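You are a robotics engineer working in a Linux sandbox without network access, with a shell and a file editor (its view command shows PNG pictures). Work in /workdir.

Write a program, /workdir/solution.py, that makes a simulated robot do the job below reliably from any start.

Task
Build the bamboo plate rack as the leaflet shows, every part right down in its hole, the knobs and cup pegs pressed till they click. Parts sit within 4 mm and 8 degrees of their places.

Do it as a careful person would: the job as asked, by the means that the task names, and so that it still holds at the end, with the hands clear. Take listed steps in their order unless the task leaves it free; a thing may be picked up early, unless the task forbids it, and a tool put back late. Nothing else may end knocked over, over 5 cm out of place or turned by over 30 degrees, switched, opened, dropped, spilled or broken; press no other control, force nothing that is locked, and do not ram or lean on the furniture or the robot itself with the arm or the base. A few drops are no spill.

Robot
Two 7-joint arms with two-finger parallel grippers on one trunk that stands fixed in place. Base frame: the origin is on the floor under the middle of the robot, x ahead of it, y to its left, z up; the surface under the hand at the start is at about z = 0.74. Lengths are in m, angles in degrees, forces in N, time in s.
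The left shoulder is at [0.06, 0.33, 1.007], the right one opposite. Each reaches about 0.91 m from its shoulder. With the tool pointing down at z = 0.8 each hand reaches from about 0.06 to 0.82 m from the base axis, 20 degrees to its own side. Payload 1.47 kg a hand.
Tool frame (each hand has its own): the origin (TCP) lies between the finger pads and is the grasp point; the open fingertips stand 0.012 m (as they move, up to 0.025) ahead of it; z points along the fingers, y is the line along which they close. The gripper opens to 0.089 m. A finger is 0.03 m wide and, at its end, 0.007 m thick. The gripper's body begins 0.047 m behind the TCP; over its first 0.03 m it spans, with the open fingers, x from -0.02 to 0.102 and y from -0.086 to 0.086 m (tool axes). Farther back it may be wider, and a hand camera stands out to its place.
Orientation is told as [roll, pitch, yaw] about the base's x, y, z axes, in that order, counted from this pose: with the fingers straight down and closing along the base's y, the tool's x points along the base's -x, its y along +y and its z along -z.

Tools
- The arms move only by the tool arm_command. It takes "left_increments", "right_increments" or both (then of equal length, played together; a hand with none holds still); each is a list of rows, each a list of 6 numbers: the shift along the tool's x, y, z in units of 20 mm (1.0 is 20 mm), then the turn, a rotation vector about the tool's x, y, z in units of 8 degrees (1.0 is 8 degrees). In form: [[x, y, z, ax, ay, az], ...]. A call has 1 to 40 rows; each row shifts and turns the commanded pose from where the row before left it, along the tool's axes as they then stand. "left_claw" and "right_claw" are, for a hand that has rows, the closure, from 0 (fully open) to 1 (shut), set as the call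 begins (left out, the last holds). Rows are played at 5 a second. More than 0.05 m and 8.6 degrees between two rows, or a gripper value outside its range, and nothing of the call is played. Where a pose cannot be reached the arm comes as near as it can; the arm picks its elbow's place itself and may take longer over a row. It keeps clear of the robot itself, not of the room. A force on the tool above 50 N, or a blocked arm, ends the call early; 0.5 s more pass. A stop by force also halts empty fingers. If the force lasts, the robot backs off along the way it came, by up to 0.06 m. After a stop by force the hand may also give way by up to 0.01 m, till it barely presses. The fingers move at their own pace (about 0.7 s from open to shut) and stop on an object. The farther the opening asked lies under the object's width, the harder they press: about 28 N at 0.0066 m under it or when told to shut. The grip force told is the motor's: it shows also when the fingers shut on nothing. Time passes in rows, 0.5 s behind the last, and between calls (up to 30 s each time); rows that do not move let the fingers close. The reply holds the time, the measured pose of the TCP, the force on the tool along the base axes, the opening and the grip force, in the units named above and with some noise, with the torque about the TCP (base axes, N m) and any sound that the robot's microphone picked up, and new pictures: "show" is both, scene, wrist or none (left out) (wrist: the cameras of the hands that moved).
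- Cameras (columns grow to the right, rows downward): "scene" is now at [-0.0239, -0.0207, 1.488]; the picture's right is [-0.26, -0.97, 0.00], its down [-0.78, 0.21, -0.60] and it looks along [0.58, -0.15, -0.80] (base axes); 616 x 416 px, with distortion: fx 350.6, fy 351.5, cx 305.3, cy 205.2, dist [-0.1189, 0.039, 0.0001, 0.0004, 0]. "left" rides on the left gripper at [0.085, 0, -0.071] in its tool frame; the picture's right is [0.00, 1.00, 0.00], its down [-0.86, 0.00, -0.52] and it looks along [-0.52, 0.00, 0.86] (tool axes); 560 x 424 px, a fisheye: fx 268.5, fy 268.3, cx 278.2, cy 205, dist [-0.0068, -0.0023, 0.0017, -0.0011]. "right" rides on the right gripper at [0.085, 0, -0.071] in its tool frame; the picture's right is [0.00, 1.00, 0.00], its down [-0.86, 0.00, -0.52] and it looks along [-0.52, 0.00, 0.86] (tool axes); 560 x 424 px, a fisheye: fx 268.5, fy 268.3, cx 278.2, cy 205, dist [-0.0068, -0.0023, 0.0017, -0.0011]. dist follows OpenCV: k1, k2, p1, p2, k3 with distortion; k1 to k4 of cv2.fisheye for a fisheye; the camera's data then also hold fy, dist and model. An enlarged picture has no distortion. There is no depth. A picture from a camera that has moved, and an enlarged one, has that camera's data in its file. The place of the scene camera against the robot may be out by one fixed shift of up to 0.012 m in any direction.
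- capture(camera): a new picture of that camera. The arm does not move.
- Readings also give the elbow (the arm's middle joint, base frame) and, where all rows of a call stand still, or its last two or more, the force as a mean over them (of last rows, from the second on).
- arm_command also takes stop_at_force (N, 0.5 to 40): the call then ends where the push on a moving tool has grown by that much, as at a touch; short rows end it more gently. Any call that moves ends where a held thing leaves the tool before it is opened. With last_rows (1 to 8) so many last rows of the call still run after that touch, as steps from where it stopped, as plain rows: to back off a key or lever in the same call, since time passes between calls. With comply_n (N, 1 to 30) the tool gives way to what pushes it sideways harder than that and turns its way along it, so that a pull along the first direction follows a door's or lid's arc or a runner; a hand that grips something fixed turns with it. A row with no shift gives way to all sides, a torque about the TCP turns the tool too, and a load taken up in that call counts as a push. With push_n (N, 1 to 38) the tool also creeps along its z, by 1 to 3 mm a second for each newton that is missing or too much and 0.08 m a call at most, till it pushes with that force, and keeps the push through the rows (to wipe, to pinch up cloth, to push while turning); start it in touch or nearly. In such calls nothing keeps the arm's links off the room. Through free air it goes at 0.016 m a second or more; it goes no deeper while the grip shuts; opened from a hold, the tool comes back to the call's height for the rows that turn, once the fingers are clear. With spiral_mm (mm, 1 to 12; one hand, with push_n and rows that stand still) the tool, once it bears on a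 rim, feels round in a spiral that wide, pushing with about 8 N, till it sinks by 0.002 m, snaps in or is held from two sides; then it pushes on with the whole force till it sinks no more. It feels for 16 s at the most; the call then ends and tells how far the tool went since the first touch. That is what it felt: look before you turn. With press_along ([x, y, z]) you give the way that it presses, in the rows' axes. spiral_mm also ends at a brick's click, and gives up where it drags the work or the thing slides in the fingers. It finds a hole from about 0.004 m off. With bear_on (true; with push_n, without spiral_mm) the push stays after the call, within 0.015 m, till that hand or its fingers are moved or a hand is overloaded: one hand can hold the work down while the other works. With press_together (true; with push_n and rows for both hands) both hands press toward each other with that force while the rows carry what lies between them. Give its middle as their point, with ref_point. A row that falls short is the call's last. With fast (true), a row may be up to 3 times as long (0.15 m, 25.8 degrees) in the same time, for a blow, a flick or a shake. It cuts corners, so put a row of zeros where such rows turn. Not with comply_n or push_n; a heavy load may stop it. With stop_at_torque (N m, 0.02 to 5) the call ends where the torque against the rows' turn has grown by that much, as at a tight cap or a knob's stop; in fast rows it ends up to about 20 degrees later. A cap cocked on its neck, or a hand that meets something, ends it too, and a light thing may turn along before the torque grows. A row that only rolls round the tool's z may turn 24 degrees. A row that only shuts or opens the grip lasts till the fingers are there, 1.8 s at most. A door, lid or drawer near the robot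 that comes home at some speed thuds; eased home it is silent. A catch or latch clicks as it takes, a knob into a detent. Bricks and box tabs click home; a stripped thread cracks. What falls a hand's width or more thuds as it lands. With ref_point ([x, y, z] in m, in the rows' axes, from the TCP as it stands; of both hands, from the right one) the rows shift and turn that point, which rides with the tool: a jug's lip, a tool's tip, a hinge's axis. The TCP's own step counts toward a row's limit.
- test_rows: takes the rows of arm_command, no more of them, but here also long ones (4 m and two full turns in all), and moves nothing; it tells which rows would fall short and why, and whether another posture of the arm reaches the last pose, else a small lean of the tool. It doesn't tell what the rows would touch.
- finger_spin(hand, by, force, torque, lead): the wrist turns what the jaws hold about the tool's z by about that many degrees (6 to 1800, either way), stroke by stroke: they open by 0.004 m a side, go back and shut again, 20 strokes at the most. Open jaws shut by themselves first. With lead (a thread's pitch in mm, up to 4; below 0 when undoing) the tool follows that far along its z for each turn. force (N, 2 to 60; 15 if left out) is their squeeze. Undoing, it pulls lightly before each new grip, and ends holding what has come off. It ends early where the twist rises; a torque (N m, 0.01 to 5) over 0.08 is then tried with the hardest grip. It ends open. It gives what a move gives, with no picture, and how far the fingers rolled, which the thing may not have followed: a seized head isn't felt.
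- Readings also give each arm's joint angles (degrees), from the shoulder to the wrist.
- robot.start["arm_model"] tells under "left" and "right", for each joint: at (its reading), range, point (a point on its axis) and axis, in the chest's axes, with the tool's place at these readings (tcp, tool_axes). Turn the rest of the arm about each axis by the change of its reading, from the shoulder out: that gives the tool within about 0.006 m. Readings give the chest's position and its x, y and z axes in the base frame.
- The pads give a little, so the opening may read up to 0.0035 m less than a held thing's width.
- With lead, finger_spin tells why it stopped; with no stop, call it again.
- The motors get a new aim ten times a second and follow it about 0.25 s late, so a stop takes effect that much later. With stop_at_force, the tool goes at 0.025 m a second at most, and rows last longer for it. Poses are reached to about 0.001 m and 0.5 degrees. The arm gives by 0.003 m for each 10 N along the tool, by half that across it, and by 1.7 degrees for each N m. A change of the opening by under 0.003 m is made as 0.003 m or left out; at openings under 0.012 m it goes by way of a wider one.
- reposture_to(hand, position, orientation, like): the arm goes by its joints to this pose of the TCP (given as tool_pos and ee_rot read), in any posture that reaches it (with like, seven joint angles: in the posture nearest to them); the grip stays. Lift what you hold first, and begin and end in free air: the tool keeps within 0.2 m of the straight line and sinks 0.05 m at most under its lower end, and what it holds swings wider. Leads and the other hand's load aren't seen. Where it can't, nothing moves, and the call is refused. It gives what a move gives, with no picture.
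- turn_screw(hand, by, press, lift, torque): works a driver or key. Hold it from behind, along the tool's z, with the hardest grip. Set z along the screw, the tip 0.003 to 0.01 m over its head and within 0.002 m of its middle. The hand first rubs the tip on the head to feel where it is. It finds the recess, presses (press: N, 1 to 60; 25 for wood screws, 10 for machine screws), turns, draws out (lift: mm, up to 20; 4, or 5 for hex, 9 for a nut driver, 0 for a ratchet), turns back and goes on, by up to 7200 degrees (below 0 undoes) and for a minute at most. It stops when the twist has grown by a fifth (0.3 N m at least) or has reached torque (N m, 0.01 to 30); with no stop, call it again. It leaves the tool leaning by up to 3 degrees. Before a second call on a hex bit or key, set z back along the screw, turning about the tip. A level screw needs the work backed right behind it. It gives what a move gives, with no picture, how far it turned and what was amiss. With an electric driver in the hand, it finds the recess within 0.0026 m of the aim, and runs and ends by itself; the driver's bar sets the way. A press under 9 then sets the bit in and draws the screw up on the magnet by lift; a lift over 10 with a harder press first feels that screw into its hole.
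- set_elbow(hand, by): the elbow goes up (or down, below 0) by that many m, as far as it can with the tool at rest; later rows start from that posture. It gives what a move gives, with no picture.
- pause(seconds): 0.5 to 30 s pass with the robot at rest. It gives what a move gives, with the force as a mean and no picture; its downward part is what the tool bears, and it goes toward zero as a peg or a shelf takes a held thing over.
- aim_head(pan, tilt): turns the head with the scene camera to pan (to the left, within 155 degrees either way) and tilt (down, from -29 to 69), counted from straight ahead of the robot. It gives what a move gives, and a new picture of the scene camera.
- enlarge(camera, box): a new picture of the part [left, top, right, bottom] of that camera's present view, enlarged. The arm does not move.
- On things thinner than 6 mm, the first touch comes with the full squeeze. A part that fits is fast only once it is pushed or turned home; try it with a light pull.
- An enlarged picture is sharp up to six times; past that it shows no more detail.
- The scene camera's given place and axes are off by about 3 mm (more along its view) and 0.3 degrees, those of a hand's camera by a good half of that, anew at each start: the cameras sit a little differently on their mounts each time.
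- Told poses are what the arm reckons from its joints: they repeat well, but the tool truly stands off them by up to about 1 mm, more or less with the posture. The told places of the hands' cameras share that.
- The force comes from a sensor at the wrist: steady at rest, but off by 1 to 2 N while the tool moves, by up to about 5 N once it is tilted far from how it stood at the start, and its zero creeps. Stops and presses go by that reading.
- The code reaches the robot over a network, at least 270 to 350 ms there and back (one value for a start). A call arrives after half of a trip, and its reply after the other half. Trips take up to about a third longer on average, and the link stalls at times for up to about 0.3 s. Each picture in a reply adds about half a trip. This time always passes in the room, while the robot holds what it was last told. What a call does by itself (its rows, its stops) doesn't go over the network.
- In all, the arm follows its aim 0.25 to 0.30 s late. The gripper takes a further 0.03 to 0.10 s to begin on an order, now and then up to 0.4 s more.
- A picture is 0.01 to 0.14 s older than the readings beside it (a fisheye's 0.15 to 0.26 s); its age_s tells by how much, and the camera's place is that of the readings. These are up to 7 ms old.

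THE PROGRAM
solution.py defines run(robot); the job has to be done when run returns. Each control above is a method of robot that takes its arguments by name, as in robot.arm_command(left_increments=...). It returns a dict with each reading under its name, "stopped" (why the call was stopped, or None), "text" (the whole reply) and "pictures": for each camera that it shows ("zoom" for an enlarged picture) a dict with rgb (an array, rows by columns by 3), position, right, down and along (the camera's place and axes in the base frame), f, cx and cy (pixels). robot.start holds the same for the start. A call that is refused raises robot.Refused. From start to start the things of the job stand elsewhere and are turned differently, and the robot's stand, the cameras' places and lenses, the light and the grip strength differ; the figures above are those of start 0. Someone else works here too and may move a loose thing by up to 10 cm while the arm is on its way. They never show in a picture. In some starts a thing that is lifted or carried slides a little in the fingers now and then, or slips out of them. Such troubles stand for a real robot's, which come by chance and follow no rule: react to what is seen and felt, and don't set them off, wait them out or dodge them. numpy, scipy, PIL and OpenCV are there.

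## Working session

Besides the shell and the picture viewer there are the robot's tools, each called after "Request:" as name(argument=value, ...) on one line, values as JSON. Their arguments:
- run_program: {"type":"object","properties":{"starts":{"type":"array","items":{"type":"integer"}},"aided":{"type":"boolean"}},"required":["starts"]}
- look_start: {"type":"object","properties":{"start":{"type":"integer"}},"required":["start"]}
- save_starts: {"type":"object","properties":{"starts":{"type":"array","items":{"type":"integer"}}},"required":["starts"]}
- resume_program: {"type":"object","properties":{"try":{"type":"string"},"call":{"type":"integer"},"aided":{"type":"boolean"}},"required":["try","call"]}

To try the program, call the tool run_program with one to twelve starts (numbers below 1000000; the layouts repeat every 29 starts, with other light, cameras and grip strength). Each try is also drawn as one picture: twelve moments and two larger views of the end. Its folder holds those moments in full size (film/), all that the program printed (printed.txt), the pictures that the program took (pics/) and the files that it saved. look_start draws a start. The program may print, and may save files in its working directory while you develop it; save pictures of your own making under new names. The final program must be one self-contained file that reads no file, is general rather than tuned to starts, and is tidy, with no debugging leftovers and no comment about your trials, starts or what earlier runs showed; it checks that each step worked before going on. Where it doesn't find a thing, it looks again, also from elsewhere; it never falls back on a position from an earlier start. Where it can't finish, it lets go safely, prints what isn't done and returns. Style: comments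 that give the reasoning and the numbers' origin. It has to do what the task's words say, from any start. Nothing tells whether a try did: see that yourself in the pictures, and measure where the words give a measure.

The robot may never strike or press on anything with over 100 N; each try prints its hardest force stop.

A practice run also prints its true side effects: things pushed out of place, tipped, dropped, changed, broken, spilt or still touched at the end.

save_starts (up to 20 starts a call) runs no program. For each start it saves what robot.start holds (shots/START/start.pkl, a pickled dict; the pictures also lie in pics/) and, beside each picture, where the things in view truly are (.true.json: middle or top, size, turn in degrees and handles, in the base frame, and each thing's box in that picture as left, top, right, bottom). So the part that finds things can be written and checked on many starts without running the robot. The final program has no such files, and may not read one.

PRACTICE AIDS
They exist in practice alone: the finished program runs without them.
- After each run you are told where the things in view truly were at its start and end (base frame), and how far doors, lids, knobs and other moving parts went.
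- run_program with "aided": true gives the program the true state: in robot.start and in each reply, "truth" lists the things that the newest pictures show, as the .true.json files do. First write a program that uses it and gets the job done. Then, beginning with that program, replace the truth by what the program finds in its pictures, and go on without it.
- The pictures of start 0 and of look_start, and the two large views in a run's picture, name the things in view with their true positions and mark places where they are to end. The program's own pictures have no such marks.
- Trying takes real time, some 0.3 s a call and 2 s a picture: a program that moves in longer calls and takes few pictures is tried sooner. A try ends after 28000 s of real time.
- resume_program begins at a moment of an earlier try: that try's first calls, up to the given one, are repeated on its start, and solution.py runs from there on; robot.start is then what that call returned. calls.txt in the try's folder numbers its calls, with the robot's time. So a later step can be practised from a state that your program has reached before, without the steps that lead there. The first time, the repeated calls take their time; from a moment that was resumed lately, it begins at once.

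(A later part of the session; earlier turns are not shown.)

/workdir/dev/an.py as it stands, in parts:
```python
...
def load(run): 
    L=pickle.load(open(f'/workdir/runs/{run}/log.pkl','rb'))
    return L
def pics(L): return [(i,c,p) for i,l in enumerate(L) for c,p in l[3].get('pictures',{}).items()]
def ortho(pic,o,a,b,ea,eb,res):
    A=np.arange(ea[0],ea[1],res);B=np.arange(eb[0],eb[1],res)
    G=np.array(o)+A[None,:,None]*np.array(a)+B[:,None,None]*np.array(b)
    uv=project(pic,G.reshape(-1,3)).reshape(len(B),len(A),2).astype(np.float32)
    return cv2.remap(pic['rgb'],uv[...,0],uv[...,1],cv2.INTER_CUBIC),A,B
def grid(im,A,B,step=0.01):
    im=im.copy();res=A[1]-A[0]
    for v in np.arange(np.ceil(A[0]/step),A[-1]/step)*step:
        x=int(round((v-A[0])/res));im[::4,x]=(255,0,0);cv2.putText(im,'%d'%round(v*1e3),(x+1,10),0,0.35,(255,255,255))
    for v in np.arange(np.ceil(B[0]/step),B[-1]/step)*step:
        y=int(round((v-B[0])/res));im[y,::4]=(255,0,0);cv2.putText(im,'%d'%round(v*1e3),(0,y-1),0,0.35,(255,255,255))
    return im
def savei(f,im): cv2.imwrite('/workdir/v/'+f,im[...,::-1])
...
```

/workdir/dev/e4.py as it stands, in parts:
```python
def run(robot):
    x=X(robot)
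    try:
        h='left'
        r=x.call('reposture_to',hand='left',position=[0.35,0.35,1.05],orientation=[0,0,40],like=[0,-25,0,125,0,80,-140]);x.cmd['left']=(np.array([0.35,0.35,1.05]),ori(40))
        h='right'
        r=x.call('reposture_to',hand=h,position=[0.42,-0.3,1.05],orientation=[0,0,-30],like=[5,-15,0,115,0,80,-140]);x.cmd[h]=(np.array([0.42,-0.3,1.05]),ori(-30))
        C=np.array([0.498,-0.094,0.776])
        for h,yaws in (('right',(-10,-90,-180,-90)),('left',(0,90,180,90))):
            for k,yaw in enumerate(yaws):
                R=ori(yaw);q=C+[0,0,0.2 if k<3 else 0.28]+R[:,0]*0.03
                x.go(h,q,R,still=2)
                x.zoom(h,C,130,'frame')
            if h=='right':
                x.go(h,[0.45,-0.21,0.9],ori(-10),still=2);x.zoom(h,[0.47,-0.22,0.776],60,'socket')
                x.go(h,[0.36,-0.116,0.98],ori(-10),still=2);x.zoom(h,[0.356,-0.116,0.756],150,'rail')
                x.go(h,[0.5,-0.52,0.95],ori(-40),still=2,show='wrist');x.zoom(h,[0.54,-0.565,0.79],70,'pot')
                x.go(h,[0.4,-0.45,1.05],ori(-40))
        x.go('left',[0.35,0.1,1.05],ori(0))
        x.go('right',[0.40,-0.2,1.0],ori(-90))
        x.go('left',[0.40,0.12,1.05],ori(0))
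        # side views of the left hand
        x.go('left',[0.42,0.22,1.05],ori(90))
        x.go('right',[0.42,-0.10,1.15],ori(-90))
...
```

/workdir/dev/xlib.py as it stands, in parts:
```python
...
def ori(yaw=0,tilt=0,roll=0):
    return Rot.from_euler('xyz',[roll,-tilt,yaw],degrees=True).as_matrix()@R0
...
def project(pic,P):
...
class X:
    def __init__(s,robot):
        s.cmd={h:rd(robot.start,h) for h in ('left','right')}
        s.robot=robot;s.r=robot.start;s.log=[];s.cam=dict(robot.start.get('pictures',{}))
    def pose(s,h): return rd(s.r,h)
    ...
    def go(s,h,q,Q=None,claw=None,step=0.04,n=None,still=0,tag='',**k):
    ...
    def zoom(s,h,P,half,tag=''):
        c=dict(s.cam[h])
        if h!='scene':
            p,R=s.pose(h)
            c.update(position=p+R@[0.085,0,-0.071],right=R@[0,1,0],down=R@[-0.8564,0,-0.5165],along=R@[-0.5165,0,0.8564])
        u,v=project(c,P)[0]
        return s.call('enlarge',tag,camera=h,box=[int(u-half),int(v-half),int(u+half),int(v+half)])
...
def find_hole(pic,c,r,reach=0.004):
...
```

Request:
run_program(starts=[0])

```text
start 0: the program crashed; ended at 30 s after 14 calls; force stops 0; side effects: none; picture: runs/006_start0/film.png
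truly, at the start (base frame, m): plate rack frame middle [0.498, -0.094, 0.758], turned -89.0 degrees; plate hoop middle [0.406, 0.193, 0.791], turned -9.0 degrees; plate hoop middle [0.446, 0.187, 0.791], turned -9.0 degrees; plate hoop middle [0.485, 0.181, 0.791], turned -9.0 degrees; plate hoop middle [0.525, 0.175, 0.791], turned -9.0 degrees; plate hoop middle [0.564, 0.169, 0.791], turned -9.0 degrees; plate hoop middle [0.604, 0.162, 0.791], turned -9.0 degrees; plate hoop middle [0.643, 0.156, 0.791], turned -9.0 degrees; cup rail middle [0.356, -0.116, 0.748], turned -82.0 degrees; rack post middle [0.6, -0.355, 0.813], turned -90.0 degrees; rack post middle [0.6, -0.415, 0.813], turned -90.0 degrees; spoon pot middle [0.54, -0.565, 0.782], turned 54.0 degrees; post knob middle [0.416, -0.416, 0.751], turned -123.0 degrees; post knob middle [0.365, -0.354, 0.751], turned -4.0 degrees; cup peg middle [0.54, -0.355, 0.787], turned -90.0 degrees; cup peg middle [0.54, -0.415, 0.787], turned -90.0 degrees
truly, at the end (base frame, m): plate rack frame middle [0.498, -0.094, 0.758], turned -89.0 degrees; plate hoop middle [0.406, 0.193, 0.791], turned -9.0 degrees; plate hoop middle [0.446, 0.187, 0.791], turned -9.0 degrees; plate hoop middle [0.485, 0.181, 0.791], turned -9.0 degrees; plate hoop middle [0.525, 0.175, 0.791], turned -9.0 degrees; plate hoop middle [0.564, 0.169, 0.791], turned -9.0 degrees; plate hoop middle [0.604, 0.162, 0.791], turned -9.0 degrees; plate hoop middle [0.643, 0.156, 0.791], turned -9.0 degrees; cup rail middle [0.356, -0.116, 0.748], turned -82.0 degrees; rack post middle [0.6, -0.355, 0.813], turned -90.0 degrees; rack post middle [0.6, -0.415, 0.813], turned -90.0 degrees; spoon pot middle [0.54, -0.565, 0.782], turned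 54.0 degrees; post knob middle [0.416, -0.416, 0.751], turned -123.0 degrees; post knob middle [0.365, -0.354, 0.751], turned -4.0 degrees; cup peg middle [0.54, -0.355, 0.787], turned -90.0 degrees; cup peg middle [0.54, -0.415, 0.787], turned -90.0 degrees
 t 11.2 right [0.4682, -0.0881, 0.9761] err [-0.3  0.7  0.1] [-0.1, -0.1, -10.0] F [-0.2, -0.5, 0.0] w 0.0887 0.0 J [25.5, 0.7, 5.2, 114.7, -0.2, 64.7, -139.2] 
 t 14.9 right [0.4982, -0.0635, 0.9765] err [0.2 0.5 0.5] [-0.1, 0.0, -90.0] F [0.0, 0.2, 0.2] w 0.0887 0.1 J [27.6, 7.9, 4.0, 105.8, -0.6, 66.4, -58.3] 
 t 19.1 right [0.5284, -0.0943, 0.9763] err [ 0.4 -0.3  0.3] [-0.1, 0.1, 180.0] F [-0.1, 0.0, 0.1] w 0.0887 0.0 J [29.2, 10.0, -2.7, 103.1, 0.6, 66.8, 26.4] 
 t 23.3 right [0.4981, -0.0643, 1.0568] err [ 0.1 -0.3  0.8] [0.2, 0.2, -90.0] F [0.1, 0.0, 0.4] w 0.0887 0.0 J [26.4, 6.3, 5.2, 94.8, -0.5, 78.7, -58.4] 
 t 27.1 right [0.4494, -0.2103, 0.901] err [-0.6 -0.3  1. ] [0.0, 0.2, -10.0] F [-0.2, 0.1, 0.1] w 0.0887 0.0 J [20.0, -6.8, -2.9, 135.9, -0.4, 51.0, -152.6] 
 t 29.6 right [0.36, -0.1164, 0.9803] err [ 0.  -0.4  0.3] [0.0, 0.2, -10.1] F [-0.1, 0.0, 0.2] w 0.0887 0.1 J [32.2, -19.9, 2.9, 134.7, 1.2, 65.4, -135.5] 
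[('rep', 2.1), ('rep', 7.8), ('arm', 2.9), ('enl', 1.9), ('arm', 4.0), ('enl', 2.1), ('arm', 4.8), ('enl', 1.6), ('arm', 6.3), ('enl', 2.1), ('arm', 5.3), ('enl', 1.7), ('arm', 3.2)]
Traceback (most recent call last):
  File "solution.py", line 99, in run
    x.go(h,[0.36,-0.116,0.98],ori(-10),still=2);x.zoom(h,[0.356,-0.116,0.756],150,'rail')
                                                ~~~~~~^^^^^^^^^^^^^^^^^^^^^^^^^^^^^^^^^^^
  File "solution.py", line 61, in zoom
    return s.call('enlarge',tag,camera=h,box=[int(u-half),int(v-half),int(u+half),int(v+half)])
           ~~~~~~^^^^^^^^^^^^^^^^^^^^^^^^^^^^^^^^^^^^^^^^^^^^^^^^^^^^^^^^^^^^^^^^^^^^^^^^^^^^^^
  File "solution.py", line 35, in call
    t0=time.time();r=getattr(s.robot,name)(**k);s.tt=time.time()-t0
                     ~~~~~~~~~~~~~~~~~~~~~^^^^^
Refused: -18 is not a number from 0 to 424
```

```bash
cd /workdir; python3 - <<'E'
s=open('dev/xlib.py').read()
s=s.replace("box=[int(u-half),int(v-half),int(u+half),int(v+half)]","box=[max(0,int(u-half)),max(0,int(v-half)),min(560,int(u+half)),min(424,int(v+half))]")
s=s.replace("s.cam=dict(robot.start.get('pictures',{}))","s.cam={h:dict(f=268.5,fy=268.3,cx=278.2,cy=205,dist=[-0.0068,-0.0023,0.0017,-0.0011],model='fisheye') for h in ('left','right')}")
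open('dev/xlib.py','w').write(s)
s=open('dev/e4.py').read()
a=s.index("        h='left'\n");b=s.index("        C=np.array")
s=s[:a]+s[b:]
s=s.replace("(('right',(-10,-90,-180,-90)),","(('right',()),").replace("                x.go(h,[0.45,-0.21,0.9],ori(-10),still=2);x.zoom(h,[0.47,-0.22,0.776],60,'socket')\n","")
open('dev/e4.py','w').write(s)
E
cat dev/xlib.py dev/e4.py > solution.py
```

```text
(no output)
```

Request:
resume_program(try="006_start0", call=13)

```text
start 0: the program ran to its end; ended at 87 s after 29 calls; force stops 0; side effects: none; picture: runs/007_start0/film.png
truly, at the start (base frame, m): plate rack frame middle [0.498, -0.094, 0.758], turned -89.0 degrees; plate hoop middle [0.406, 0.193, 0.791], turned -9.0 degrees; plate hoop middle [0.446, 0.187, 0.791], turned -9.0 degrees; plate hoop middle [0.485, 0.181, 0.791], turned -9.0 degrees; plate hoop middle [0.525, 0.175, 0.791], turned -9.0 degrees; plate hoop middle [0.564, 0.169, 0.791], turned -9.0 degrees; plate hoop middle [0.604, 0.162, 0.791], turned -9.0 degrees; plate hoop middle [0.643, 0.156, 0.791], turned -9.0 degrees; cup rail middle [0.356, -0.116, 0.748], turned -82.0 degrees; rack post middle [0.6, -0.355, 0.813], turned -90.0 degrees; rack post middle [0.6, -0.415, 0.813], turned -90.0 degrees; spoon pot middle [0.54, -0.565, 0.782], turned 54.0 degrees; post knob middle [0.416, -0.416, 0.751], turned -123.0 degrees; post knob middle [0.365, -0.354, 0.751], turned -4.0 degrees; cup peg middle [0.54, -0.355, 0.787], turned -90.0 degrees; cup peg middle [0.54, -0.415, 0.787], turned -90.0 degrees
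truly, at the end (base frame, m): plate rack frame middle [0.498, -0.094, 0.758], turned -89.0 degrees; plate hoop middle [0.406, 0.193, 0.791], turned -9.0 degrees; plate hoop middle [0.446, 0.187, 0.791], turned -9.0 degrees; plate hoop middle [0.485, 0.181, 0.791], turned -9.0 degrees; plate hoop middle [0.525, 0.175, 0.791], turned -9.0 degrees; plate hoop middle [0.564, 0.169, 0.791], turned -9.0 degrees; plate hoop middle [0.604, 0.162, 0.791], turned -9.0 degrees; plate hoop middle [0.643, 0.156, 0.791], turned -9.0 degrees; cup rail middle [0.356, -0.116, 0.748], turned -82.0 degrees; rack post middle [0.6, -0.355, 0.813], turned -90.0 degrees; rack post middle [0.6, -0.415, 0.813], turned -90.0 degrees; spoon pot middle [0.54, -0.565, 0.782], turned 54.0 degrees; post knob middle [0.416, -0.416, 0.751], turned -123.0 degrees; post knob middle [0.365, -0.354, 0.751], turned -4.0 degrees; cup peg middle [0.54, -0.355, 0.787], turned -90.0 degrees; cup peg middle [0.54, -0.415, 0.787], turned -90.0 degrees
0.1] w 0.0887 0.0 J [46.3, 33.4, -6.5, 69.5, 3.8, 77.2, 40.1] 
 t 53.8 left [0.499, -0.1241, 1.056] err [ 1.  -0.1  0. ] [0.1, 0.0, 90.3] F [0.2, 0.3, -0.2] w 0.0887 0.1 J [41.2, 36.9, 9.2, 50.8, -5.4, 92.7, -41.4] 
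 t 57.5 left [0.3506, 0.0994, 1.0494] err [ 0.6 -0.6 -0.6] [0.0, -0.3, 0.2] F [0.2, 1.2, -0.2] w 0.0887 0.1 J [32.0, -21.4, 5.4, 124.6, 1.9, 76.5, -143.2] 
 t 60.0 right [0.3997, -0.1995, 1.0012] err [-0.3  0.5  1.2] [0.2, 0.0, -90.1] F [-0.4, -0.1, 0.1] w 0.0887 0.0 J [11.7, -22.2, 8.2, 133.0, 3.2, 68.8, -71.8] 
 t 61.4 left [0.4006, 0.1198, 1.0503] err [ 0.6 -0.2  0.3] [0.1, -0.1, 0.2] F [-0.2, 0.2, -0.1] w 0.0887 0.0 J [29.8, -15.4, 1.7, 119.2, 0.3, 76.1, -148.4] 
 t 64.6 left [0.4207, 0.22, 1.0505] err [0.7 0.  0.5] [-0.1, 0.1, 90.1] F [-0.1, 0.2, 0.0] w 0.0887 0.0 J [13.3, -20.0, 3.1, 123.2, 1.2, 76.6, -74.0] 
 t 66.5 right [0.4192, -0.0994, 1.1514] err [-0.8  0.6  1.4] [0.3, 0.0, -90.1] F [0.5, 0.4, 0.2] w 0.0887 0.0 J [15.3, -8.4, 15.6, 95.4, 2.1, 92.4, -59.2] 
 t 69.8 right [0.4193, -0.1001, 1.1506] err [-0.7 -0.1  0.6] [0.2, 0.0, 179.8] F [-0.1, 0.1, 0.3] w 0.0887 0.0 J [9.6, -8.4, 20.6, 95.1, 2.8, 92.8, 30.3] 
 t 73.1 right [0.4195, -0.1005, 1.1505] err [-0.5 -0.5  0.5] [0.0, 0.1, 90.1] F [-0.1, 0.2, 0.3] w 0.0887 0.1 J [3.5, -8.8, 25.9, 95.2, 3.7, 92.8, 119.1] 
 t 75.3 right [0.4196, -0.1001, 1.1509] err [-0.4 -0.1  0.9] [-0.5, -39.9, 90.5] F [-0.1, 0.3, -0.3] w 0.0887 0.0 J [0.4, -21.7, 9.8, 117.8, 43.8, 79.2, 92.5] 
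 t 77.2 left [0.4207, 0.2199, 1.0505] err [ 0.7 -0.1  0.5] [-0.1, 0.1, 89.9] F [0.0, 0.5, -0.2] w 0.0887 0.0 J [13.3, -19.9, 3.1, 123.2, 1.1, 76.6, -74.1] 
 t 80.0 left [0.4207, 0.2199, 1.0505] err [ 0.7 -0.1  0.5] [-0.1, 0.1, 89.9] F [-0.1, 0.6, -0.4] w 0.0405 0.1 J [13.3, -19.9, 3.1, 123.2, 1.1, 76.6, -74.1] 
 t 82.5 left [0.4207, 0.2198, 1.0505] err [ 0.7 -0.2  0.5] [-0.1, 0.1, 89.9] F [-0.2, 0.7, -0.2] w 0.0172 0.1 J [13.3, -19.9, 3.1, 123.2, 1.1, 76.6, -74.1] 
 t 86.7 left [0.4207, 0.2199, 1.0498] err [ 0.7 -0.1 -0.2] [0.0, 0.0, 0.1] F [-0.1, 0.5, -0.2] w 0.0172 0.0 J [26.9, -20.1, -8.4, 123.2, -2.9, 76.7, -160.2] 
[('arm', 1.4), ('enl', 1.2), ('arm', 5.3), ('enl', 1.5), ('arm', 1.9), ('arm', 4.4), ('enl', 1.6), ('arm', 3.7), ('enl', 1.2), ('arm', 4.0), ('enl', 1.4), ('arm', 4.2), ('enl', 1.1), ('arm', 3.8), ('arm', 3.4), ('arm', 1.6), ('arm', 4.8), ('arm', 3.6), ('arm', 4.7), ('arm', 5.5), ('arm', 3.3), ('arm', 2.2), ('enl', 1.3), ('arm', 3.4), ('enl', 1.6), ('arm', 2.9), ('enl', 1.6), ('arm', 4.4), ('enl', 1.3)]
```

```bash
cd /workdir; ls runs; python3 - <<'E'
import sys,glob; sys.path.insert(0,'/workdir/dev')
from an import *
L=load(sorted(glob.glob('/workdir/runs/*'))[-1].split('/')[-1]);P=pics(L)
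for k,(i,c,p) in enumerate(P): print(k,i,c,L[i][1],p['f'],p['position'])
ims=[]
for i,c,p in P:
    if L[i][1]=='hand':
        im,A,B=ortho(p,[0.42,0.22,1.05],[1,0,0],[0,0,-1],(-0.11,0.11),(-0.17,0.035),0.0004);ims.append(grid(im,A,B,0.02))
savei('a.png',np.vstack([np.hstack(ims[:2]),np.hstack(ims[2:])]))
E
```

```text
002_start0
003_start0
004_start0
005_start0
006_start0
007_start0
0 1 zoom rail 336.6 [ 0.2754 -0.1011  1.0515]
1 2 right  268.5 [ 0.4347 -0.4652  1.0225]
2 3 zoom pot 1015.0 [ 0.4346 -0.465   1.0223]
3 6 zoom frame 447.6 [ 0.3845 -0.0941  1.0458]
4 8 zoom frame 448.6 [ 0.5006 -0.2089  1.0456]
5 10 zoom frame 448.6 [ 0.6146 -0.0941  1.046 ]
6 12 zoom frame 423.2 [ 0.5004 -0.2093  1.1262]
7 22 zoom hand 714.1 [ 0.4198 -0.2105  1.1512]
8 24 zoom hand 714.1 [ 0.4198 -0.2105  1.1512]
9 26 zoom hand 714.1 [ 0.4198 -0.2105  1.1512]
10 28 zoom hand 714.1 [ 0.4198 -0.2105  1.1512]
```

View /workdir/v/a.png

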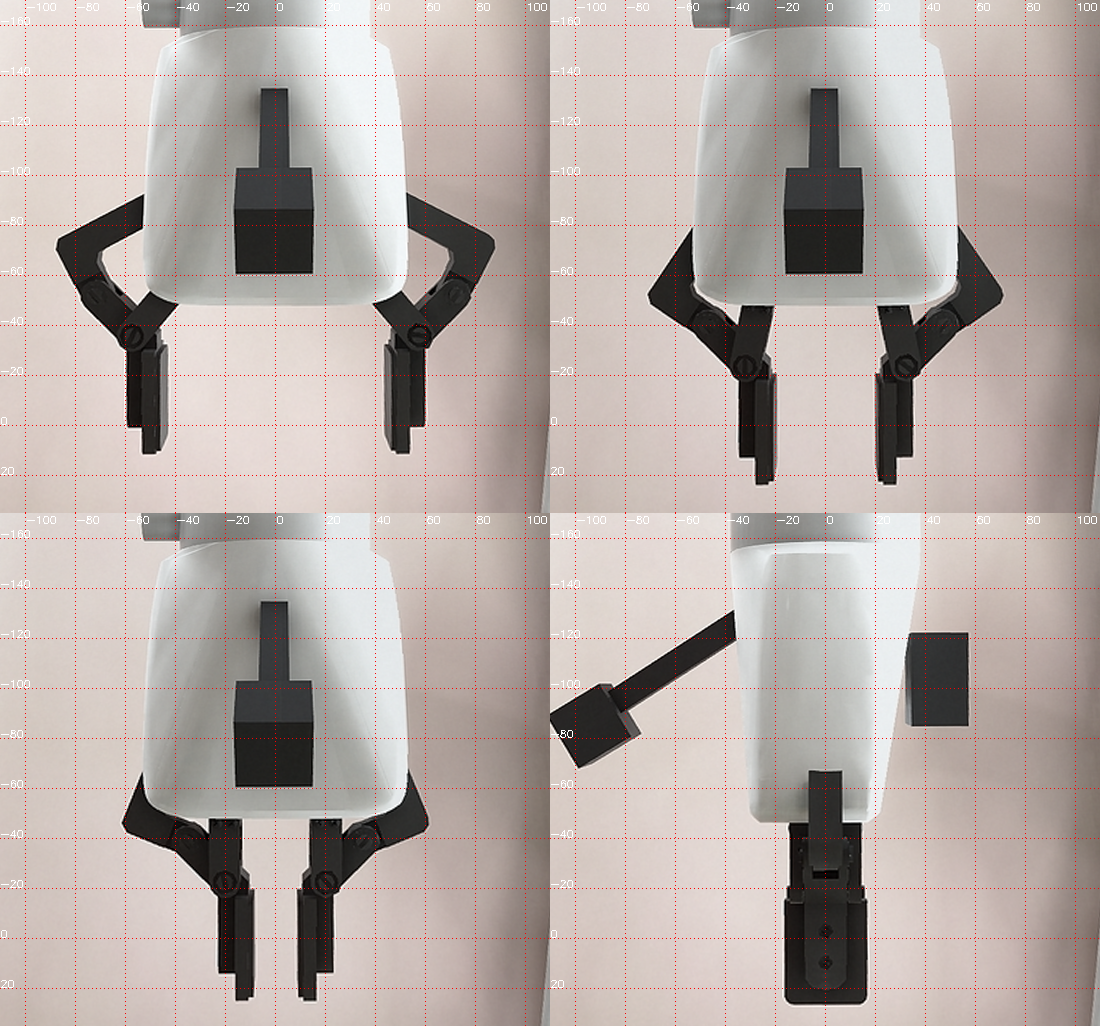

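```bash
cd /workdir; cat > dev/t1.py <<'E'
import sys,glob; sys.path.insert(0,'/workdir/dev')
from an import *
L6=load('006_start0');L7=load('007_start0')
M=np.array([[X,0.146-0.036*k] for X in(-0.07,0.01) for k in range(7)]+[[0.071,0.15],[0.071,-0.15]]);rad=[0.0045]*14+[0.0095]*2
def place(M,f): 
    c,s=np.cos(f[2]),np.sin(f[2]);return np.c_[M@np.array([[c,s],[-s,c]])+f[:2],np.full(len(M),0.776)]
f0=np.array([0.498,-0.094,np.radians(0.8)])
for name,L in(('right',L6),('left',L7)):
    obs=[]
    for i,c,p in pics(L):
        if L[i][1]!='frame': continue
        o=[]
        for k,(H,r) in enumerate(zip(place(M,f0),rad)):
            uv=project(p,H)[0]
            if not(15<uv[0]<545 and 15<uv[1]<545): continue
            try: c,s=find_hole(p,H,r,0.005)
            except Exception: continue
            if s>0.6: o.append((k,project(p,c)[0]))
        obs.append((p,o)); print(len(o),end=' ')
    def res(x,free=False,out=False):
        R=[];MM=M+(x[9+6*len(obs):].reshape(-1,2) if free else 0)
        H=place(MM,x[:3])
        for j,(p,o) in enumerate(obs):
            A=np.array([p['right'],p['down'],p['along']]).T
            n=x[9+6*j:15+6*j]
            q=dict(p);q['position']=p['position']+A@x[3:6]+n[:3];B=Rot.from_rotvec(n[3:]).as_matrix()@A@Rot.from_rotvec(x[6:9]).as_matrix();q['right'],q['down'],q['along']=B.T
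            R.append(((project(q,H[[k for k,_ in o]])-[u for _,u in o])/0.15).ravel())
        if out: return np.concatenate(R)*0.15
        n=x[9:9+6*len(obs)].reshape(-1,6)
        return np.concatenate(R+[x[3:6]/0.0015,x[6:9]/0.003,n[:,:3].ravel()/0.0003,n[:,3:].ravel()/0.0007]+([x[9+6*len(obs):]/0.0005] if free else []))
    for free in (False,True):
        x0=np.r_[f0,np.zeros(6+6*len(obs)+(32 if free else 0))]
        s=least_squares(res,x0,args=(free,),x_scale=1e-3)
        x=s.x;print(name,'frame',np.round(x[:2]*1e3,2),np.degrees(x[2]).round(3),'t',np.round(x[3:6]*1e3,2),'r',np.degrees(x[6:9]).round(3),'rms',res(x,free,True).std())
        n=x[9:9+6*len(obs)].reshape(-1,6);print(np.c_[n[:,:3]*1e3,np.degrees(n[:,3:])].round(2))
        if free: print(((M+x[9+6*len(obs):].reshape(-1,2))*1e3).round(2).tolist())
p=[p for i,c,p in pics(L6) if L6[i][1]=='socket'][0]
im,A,B=ortho(p,[0.498,-0.094,0.776],[0.014,-1,0],[-1,-0.014,0],(0.06,0.2),(-0.03,0.11),0.0003);ims=[grid(im,A,B)]
p=[p for i,c,p in pics(L7) if L7[i][1]=='frame'][3]
im,A,B=ortho(p,[0.498,-0.094,0.776],[0.014,-1,0],[-1,-0.014,0],(-0.2,0.2),(-0.11,0.2),0.00066);im=grid(im,A,B,0.02);ims.append(im[:ims[0].shape[0]])
p=[p for i,c,p in pics(L7) if L7[i][1]=='pot'][0];ims.append(cv2.resize(p['rgb'],(467,467))[::-1,::-1])
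savei('a.png',np.hstack(ims))
p=[p for i,c,p in pics(L7) if L7[i][1]=='rail'][0]
a=np.radians(8);e=np.array([-np.sin(a),np.cos(a),0]);C=np.array([0.358,-0.115,0.756])
for Y in(0.15,0.09,0.03,-0.03,-0.09,-0.15):
    c,s=find_hole(p,C+Y*e,0.0055,0.012);print(Y,((c-C)@e*1e3).round(1),s)
import json
ims=[]
for s in range(20):
    d=pickle.load(open(f'/workdir/shots/{s}/start.pkl','rb'));T=json.load(open(f'/workdir/shots/{s}/pics/000_scene.true.json'))['things'][0]
    im,A,B=ortho(d['pictures']['right'],[T['centre'][0],T['centre'][1],0.74],[0,-1,0],[-1,0,0],(-0.2,0.4),(-0.26,-0.04),0.0017);ims.append(grid(im,A,B,0.05))
savei('b.png',np.vstack([np.hstack(ims[i:i+4]) for i in range(0,20,4)]))
E
python3 dev/t1.py
```

```text
16 15 16 16 right frame [497.52 -94.  ] 0.593 t [-0.58 -1.93  2.82] r [0.179 0.029 0.032] rms 0.2810199644661172
[[ 0.07 -0.25  0.12  0.    0.04  0.01]
 [-0.04  0.05 -0.01 -0.02 -0.03 -0.02]
 [-0.21 -0.07  0.04  0.02 -0.04 -0.01]
 [ 0.18  0.28 -0.29 -0.05  0.    0.02]]
right frame [497.52 -93.89] 0.572 t [-0.88 -2.43  2.57] r [0.09  0.073 0.073] rms 0.04745065125645911
[[-0.03 -0.07 -0.09 -0.01 -0.01 -0.  ]
 [-0.07 -0.02 -0.15 -0.01 -0.02  0.  ]
 [-0.03  0.03  0.18  0.02 -0.02  0.01]
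 [ 0.13  0.06 -0.08  0.   -0.01 -0.01]]
[[-70.04, 145.95], [-70.05, 109.98], [-70.08, 74.0], [-70.1, 38.03], [-70.12, 2.02], [-70.13, -33.95], [-70.15, -69.98], [9.94, 145.96], [9.9, 110.0], [9.89, 74.01], [9.87, 38.01], [9.84, 2.01], [9.83, -33.98], [9.8, -70.02], [71.85, 149.91], [71.75, -149.92]]
16 16 16 16 left frame [498.33 -93.44] 0.674 t [-1.64 -0.1  -0.04] r [0.039 0.183 0.156] rms 0.29941817340193416
[[ 0.2   0.13  0.21  0.03  0.05  0.01]
 [ 0.02 -0.3  -0.18  0.07  0.02 -0.01]
 [-0.16  0.24  0.04  0.05 -0.09 -0.01]
 [-0.06 -0.06 -0.07  0.06  0.02  0.01]]
left frame [498.27 -93.82] 0.649 t [-1.62 -0.09 -0.15] r [0.064 0.183 0.16 ] rms 0.04026669559501005
[[ 0.04 -0.06 -0.1   0.01 -0.01 -0.02]
 [-0.   -0.1   0.08 -0.01  0.01  0.01]
 [ 0.03  0.08 -0.05  0.01 -0.02 -0.01]
 [-0.07  0.09  0.07  0.01  0.02  0.02]]
[[-70.03, 145.9], [-70.03, 109.95], [-70.05, 73.98], [-70.04, 38.01], [-70.06, 2.05], [-70.08, -33.91], [-70.11, -69.89], [9.88, 145.88], [9.88, 109.92], [9.86, 73.96], [9.85, 38.0], [9.83, 2.02], [9.83, -33.93], [9.81, -69.89], [71.79, 149.74], [71.66, -149.8]]
0.15 150.6 0.88447267
0.09 93.0 0.88618326
0.03 30.3 0.8835396
-0.03 -32.4 0.87681574
-0.09 -95.2 0.8617921
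-0.15 -153.0 0.848775
```

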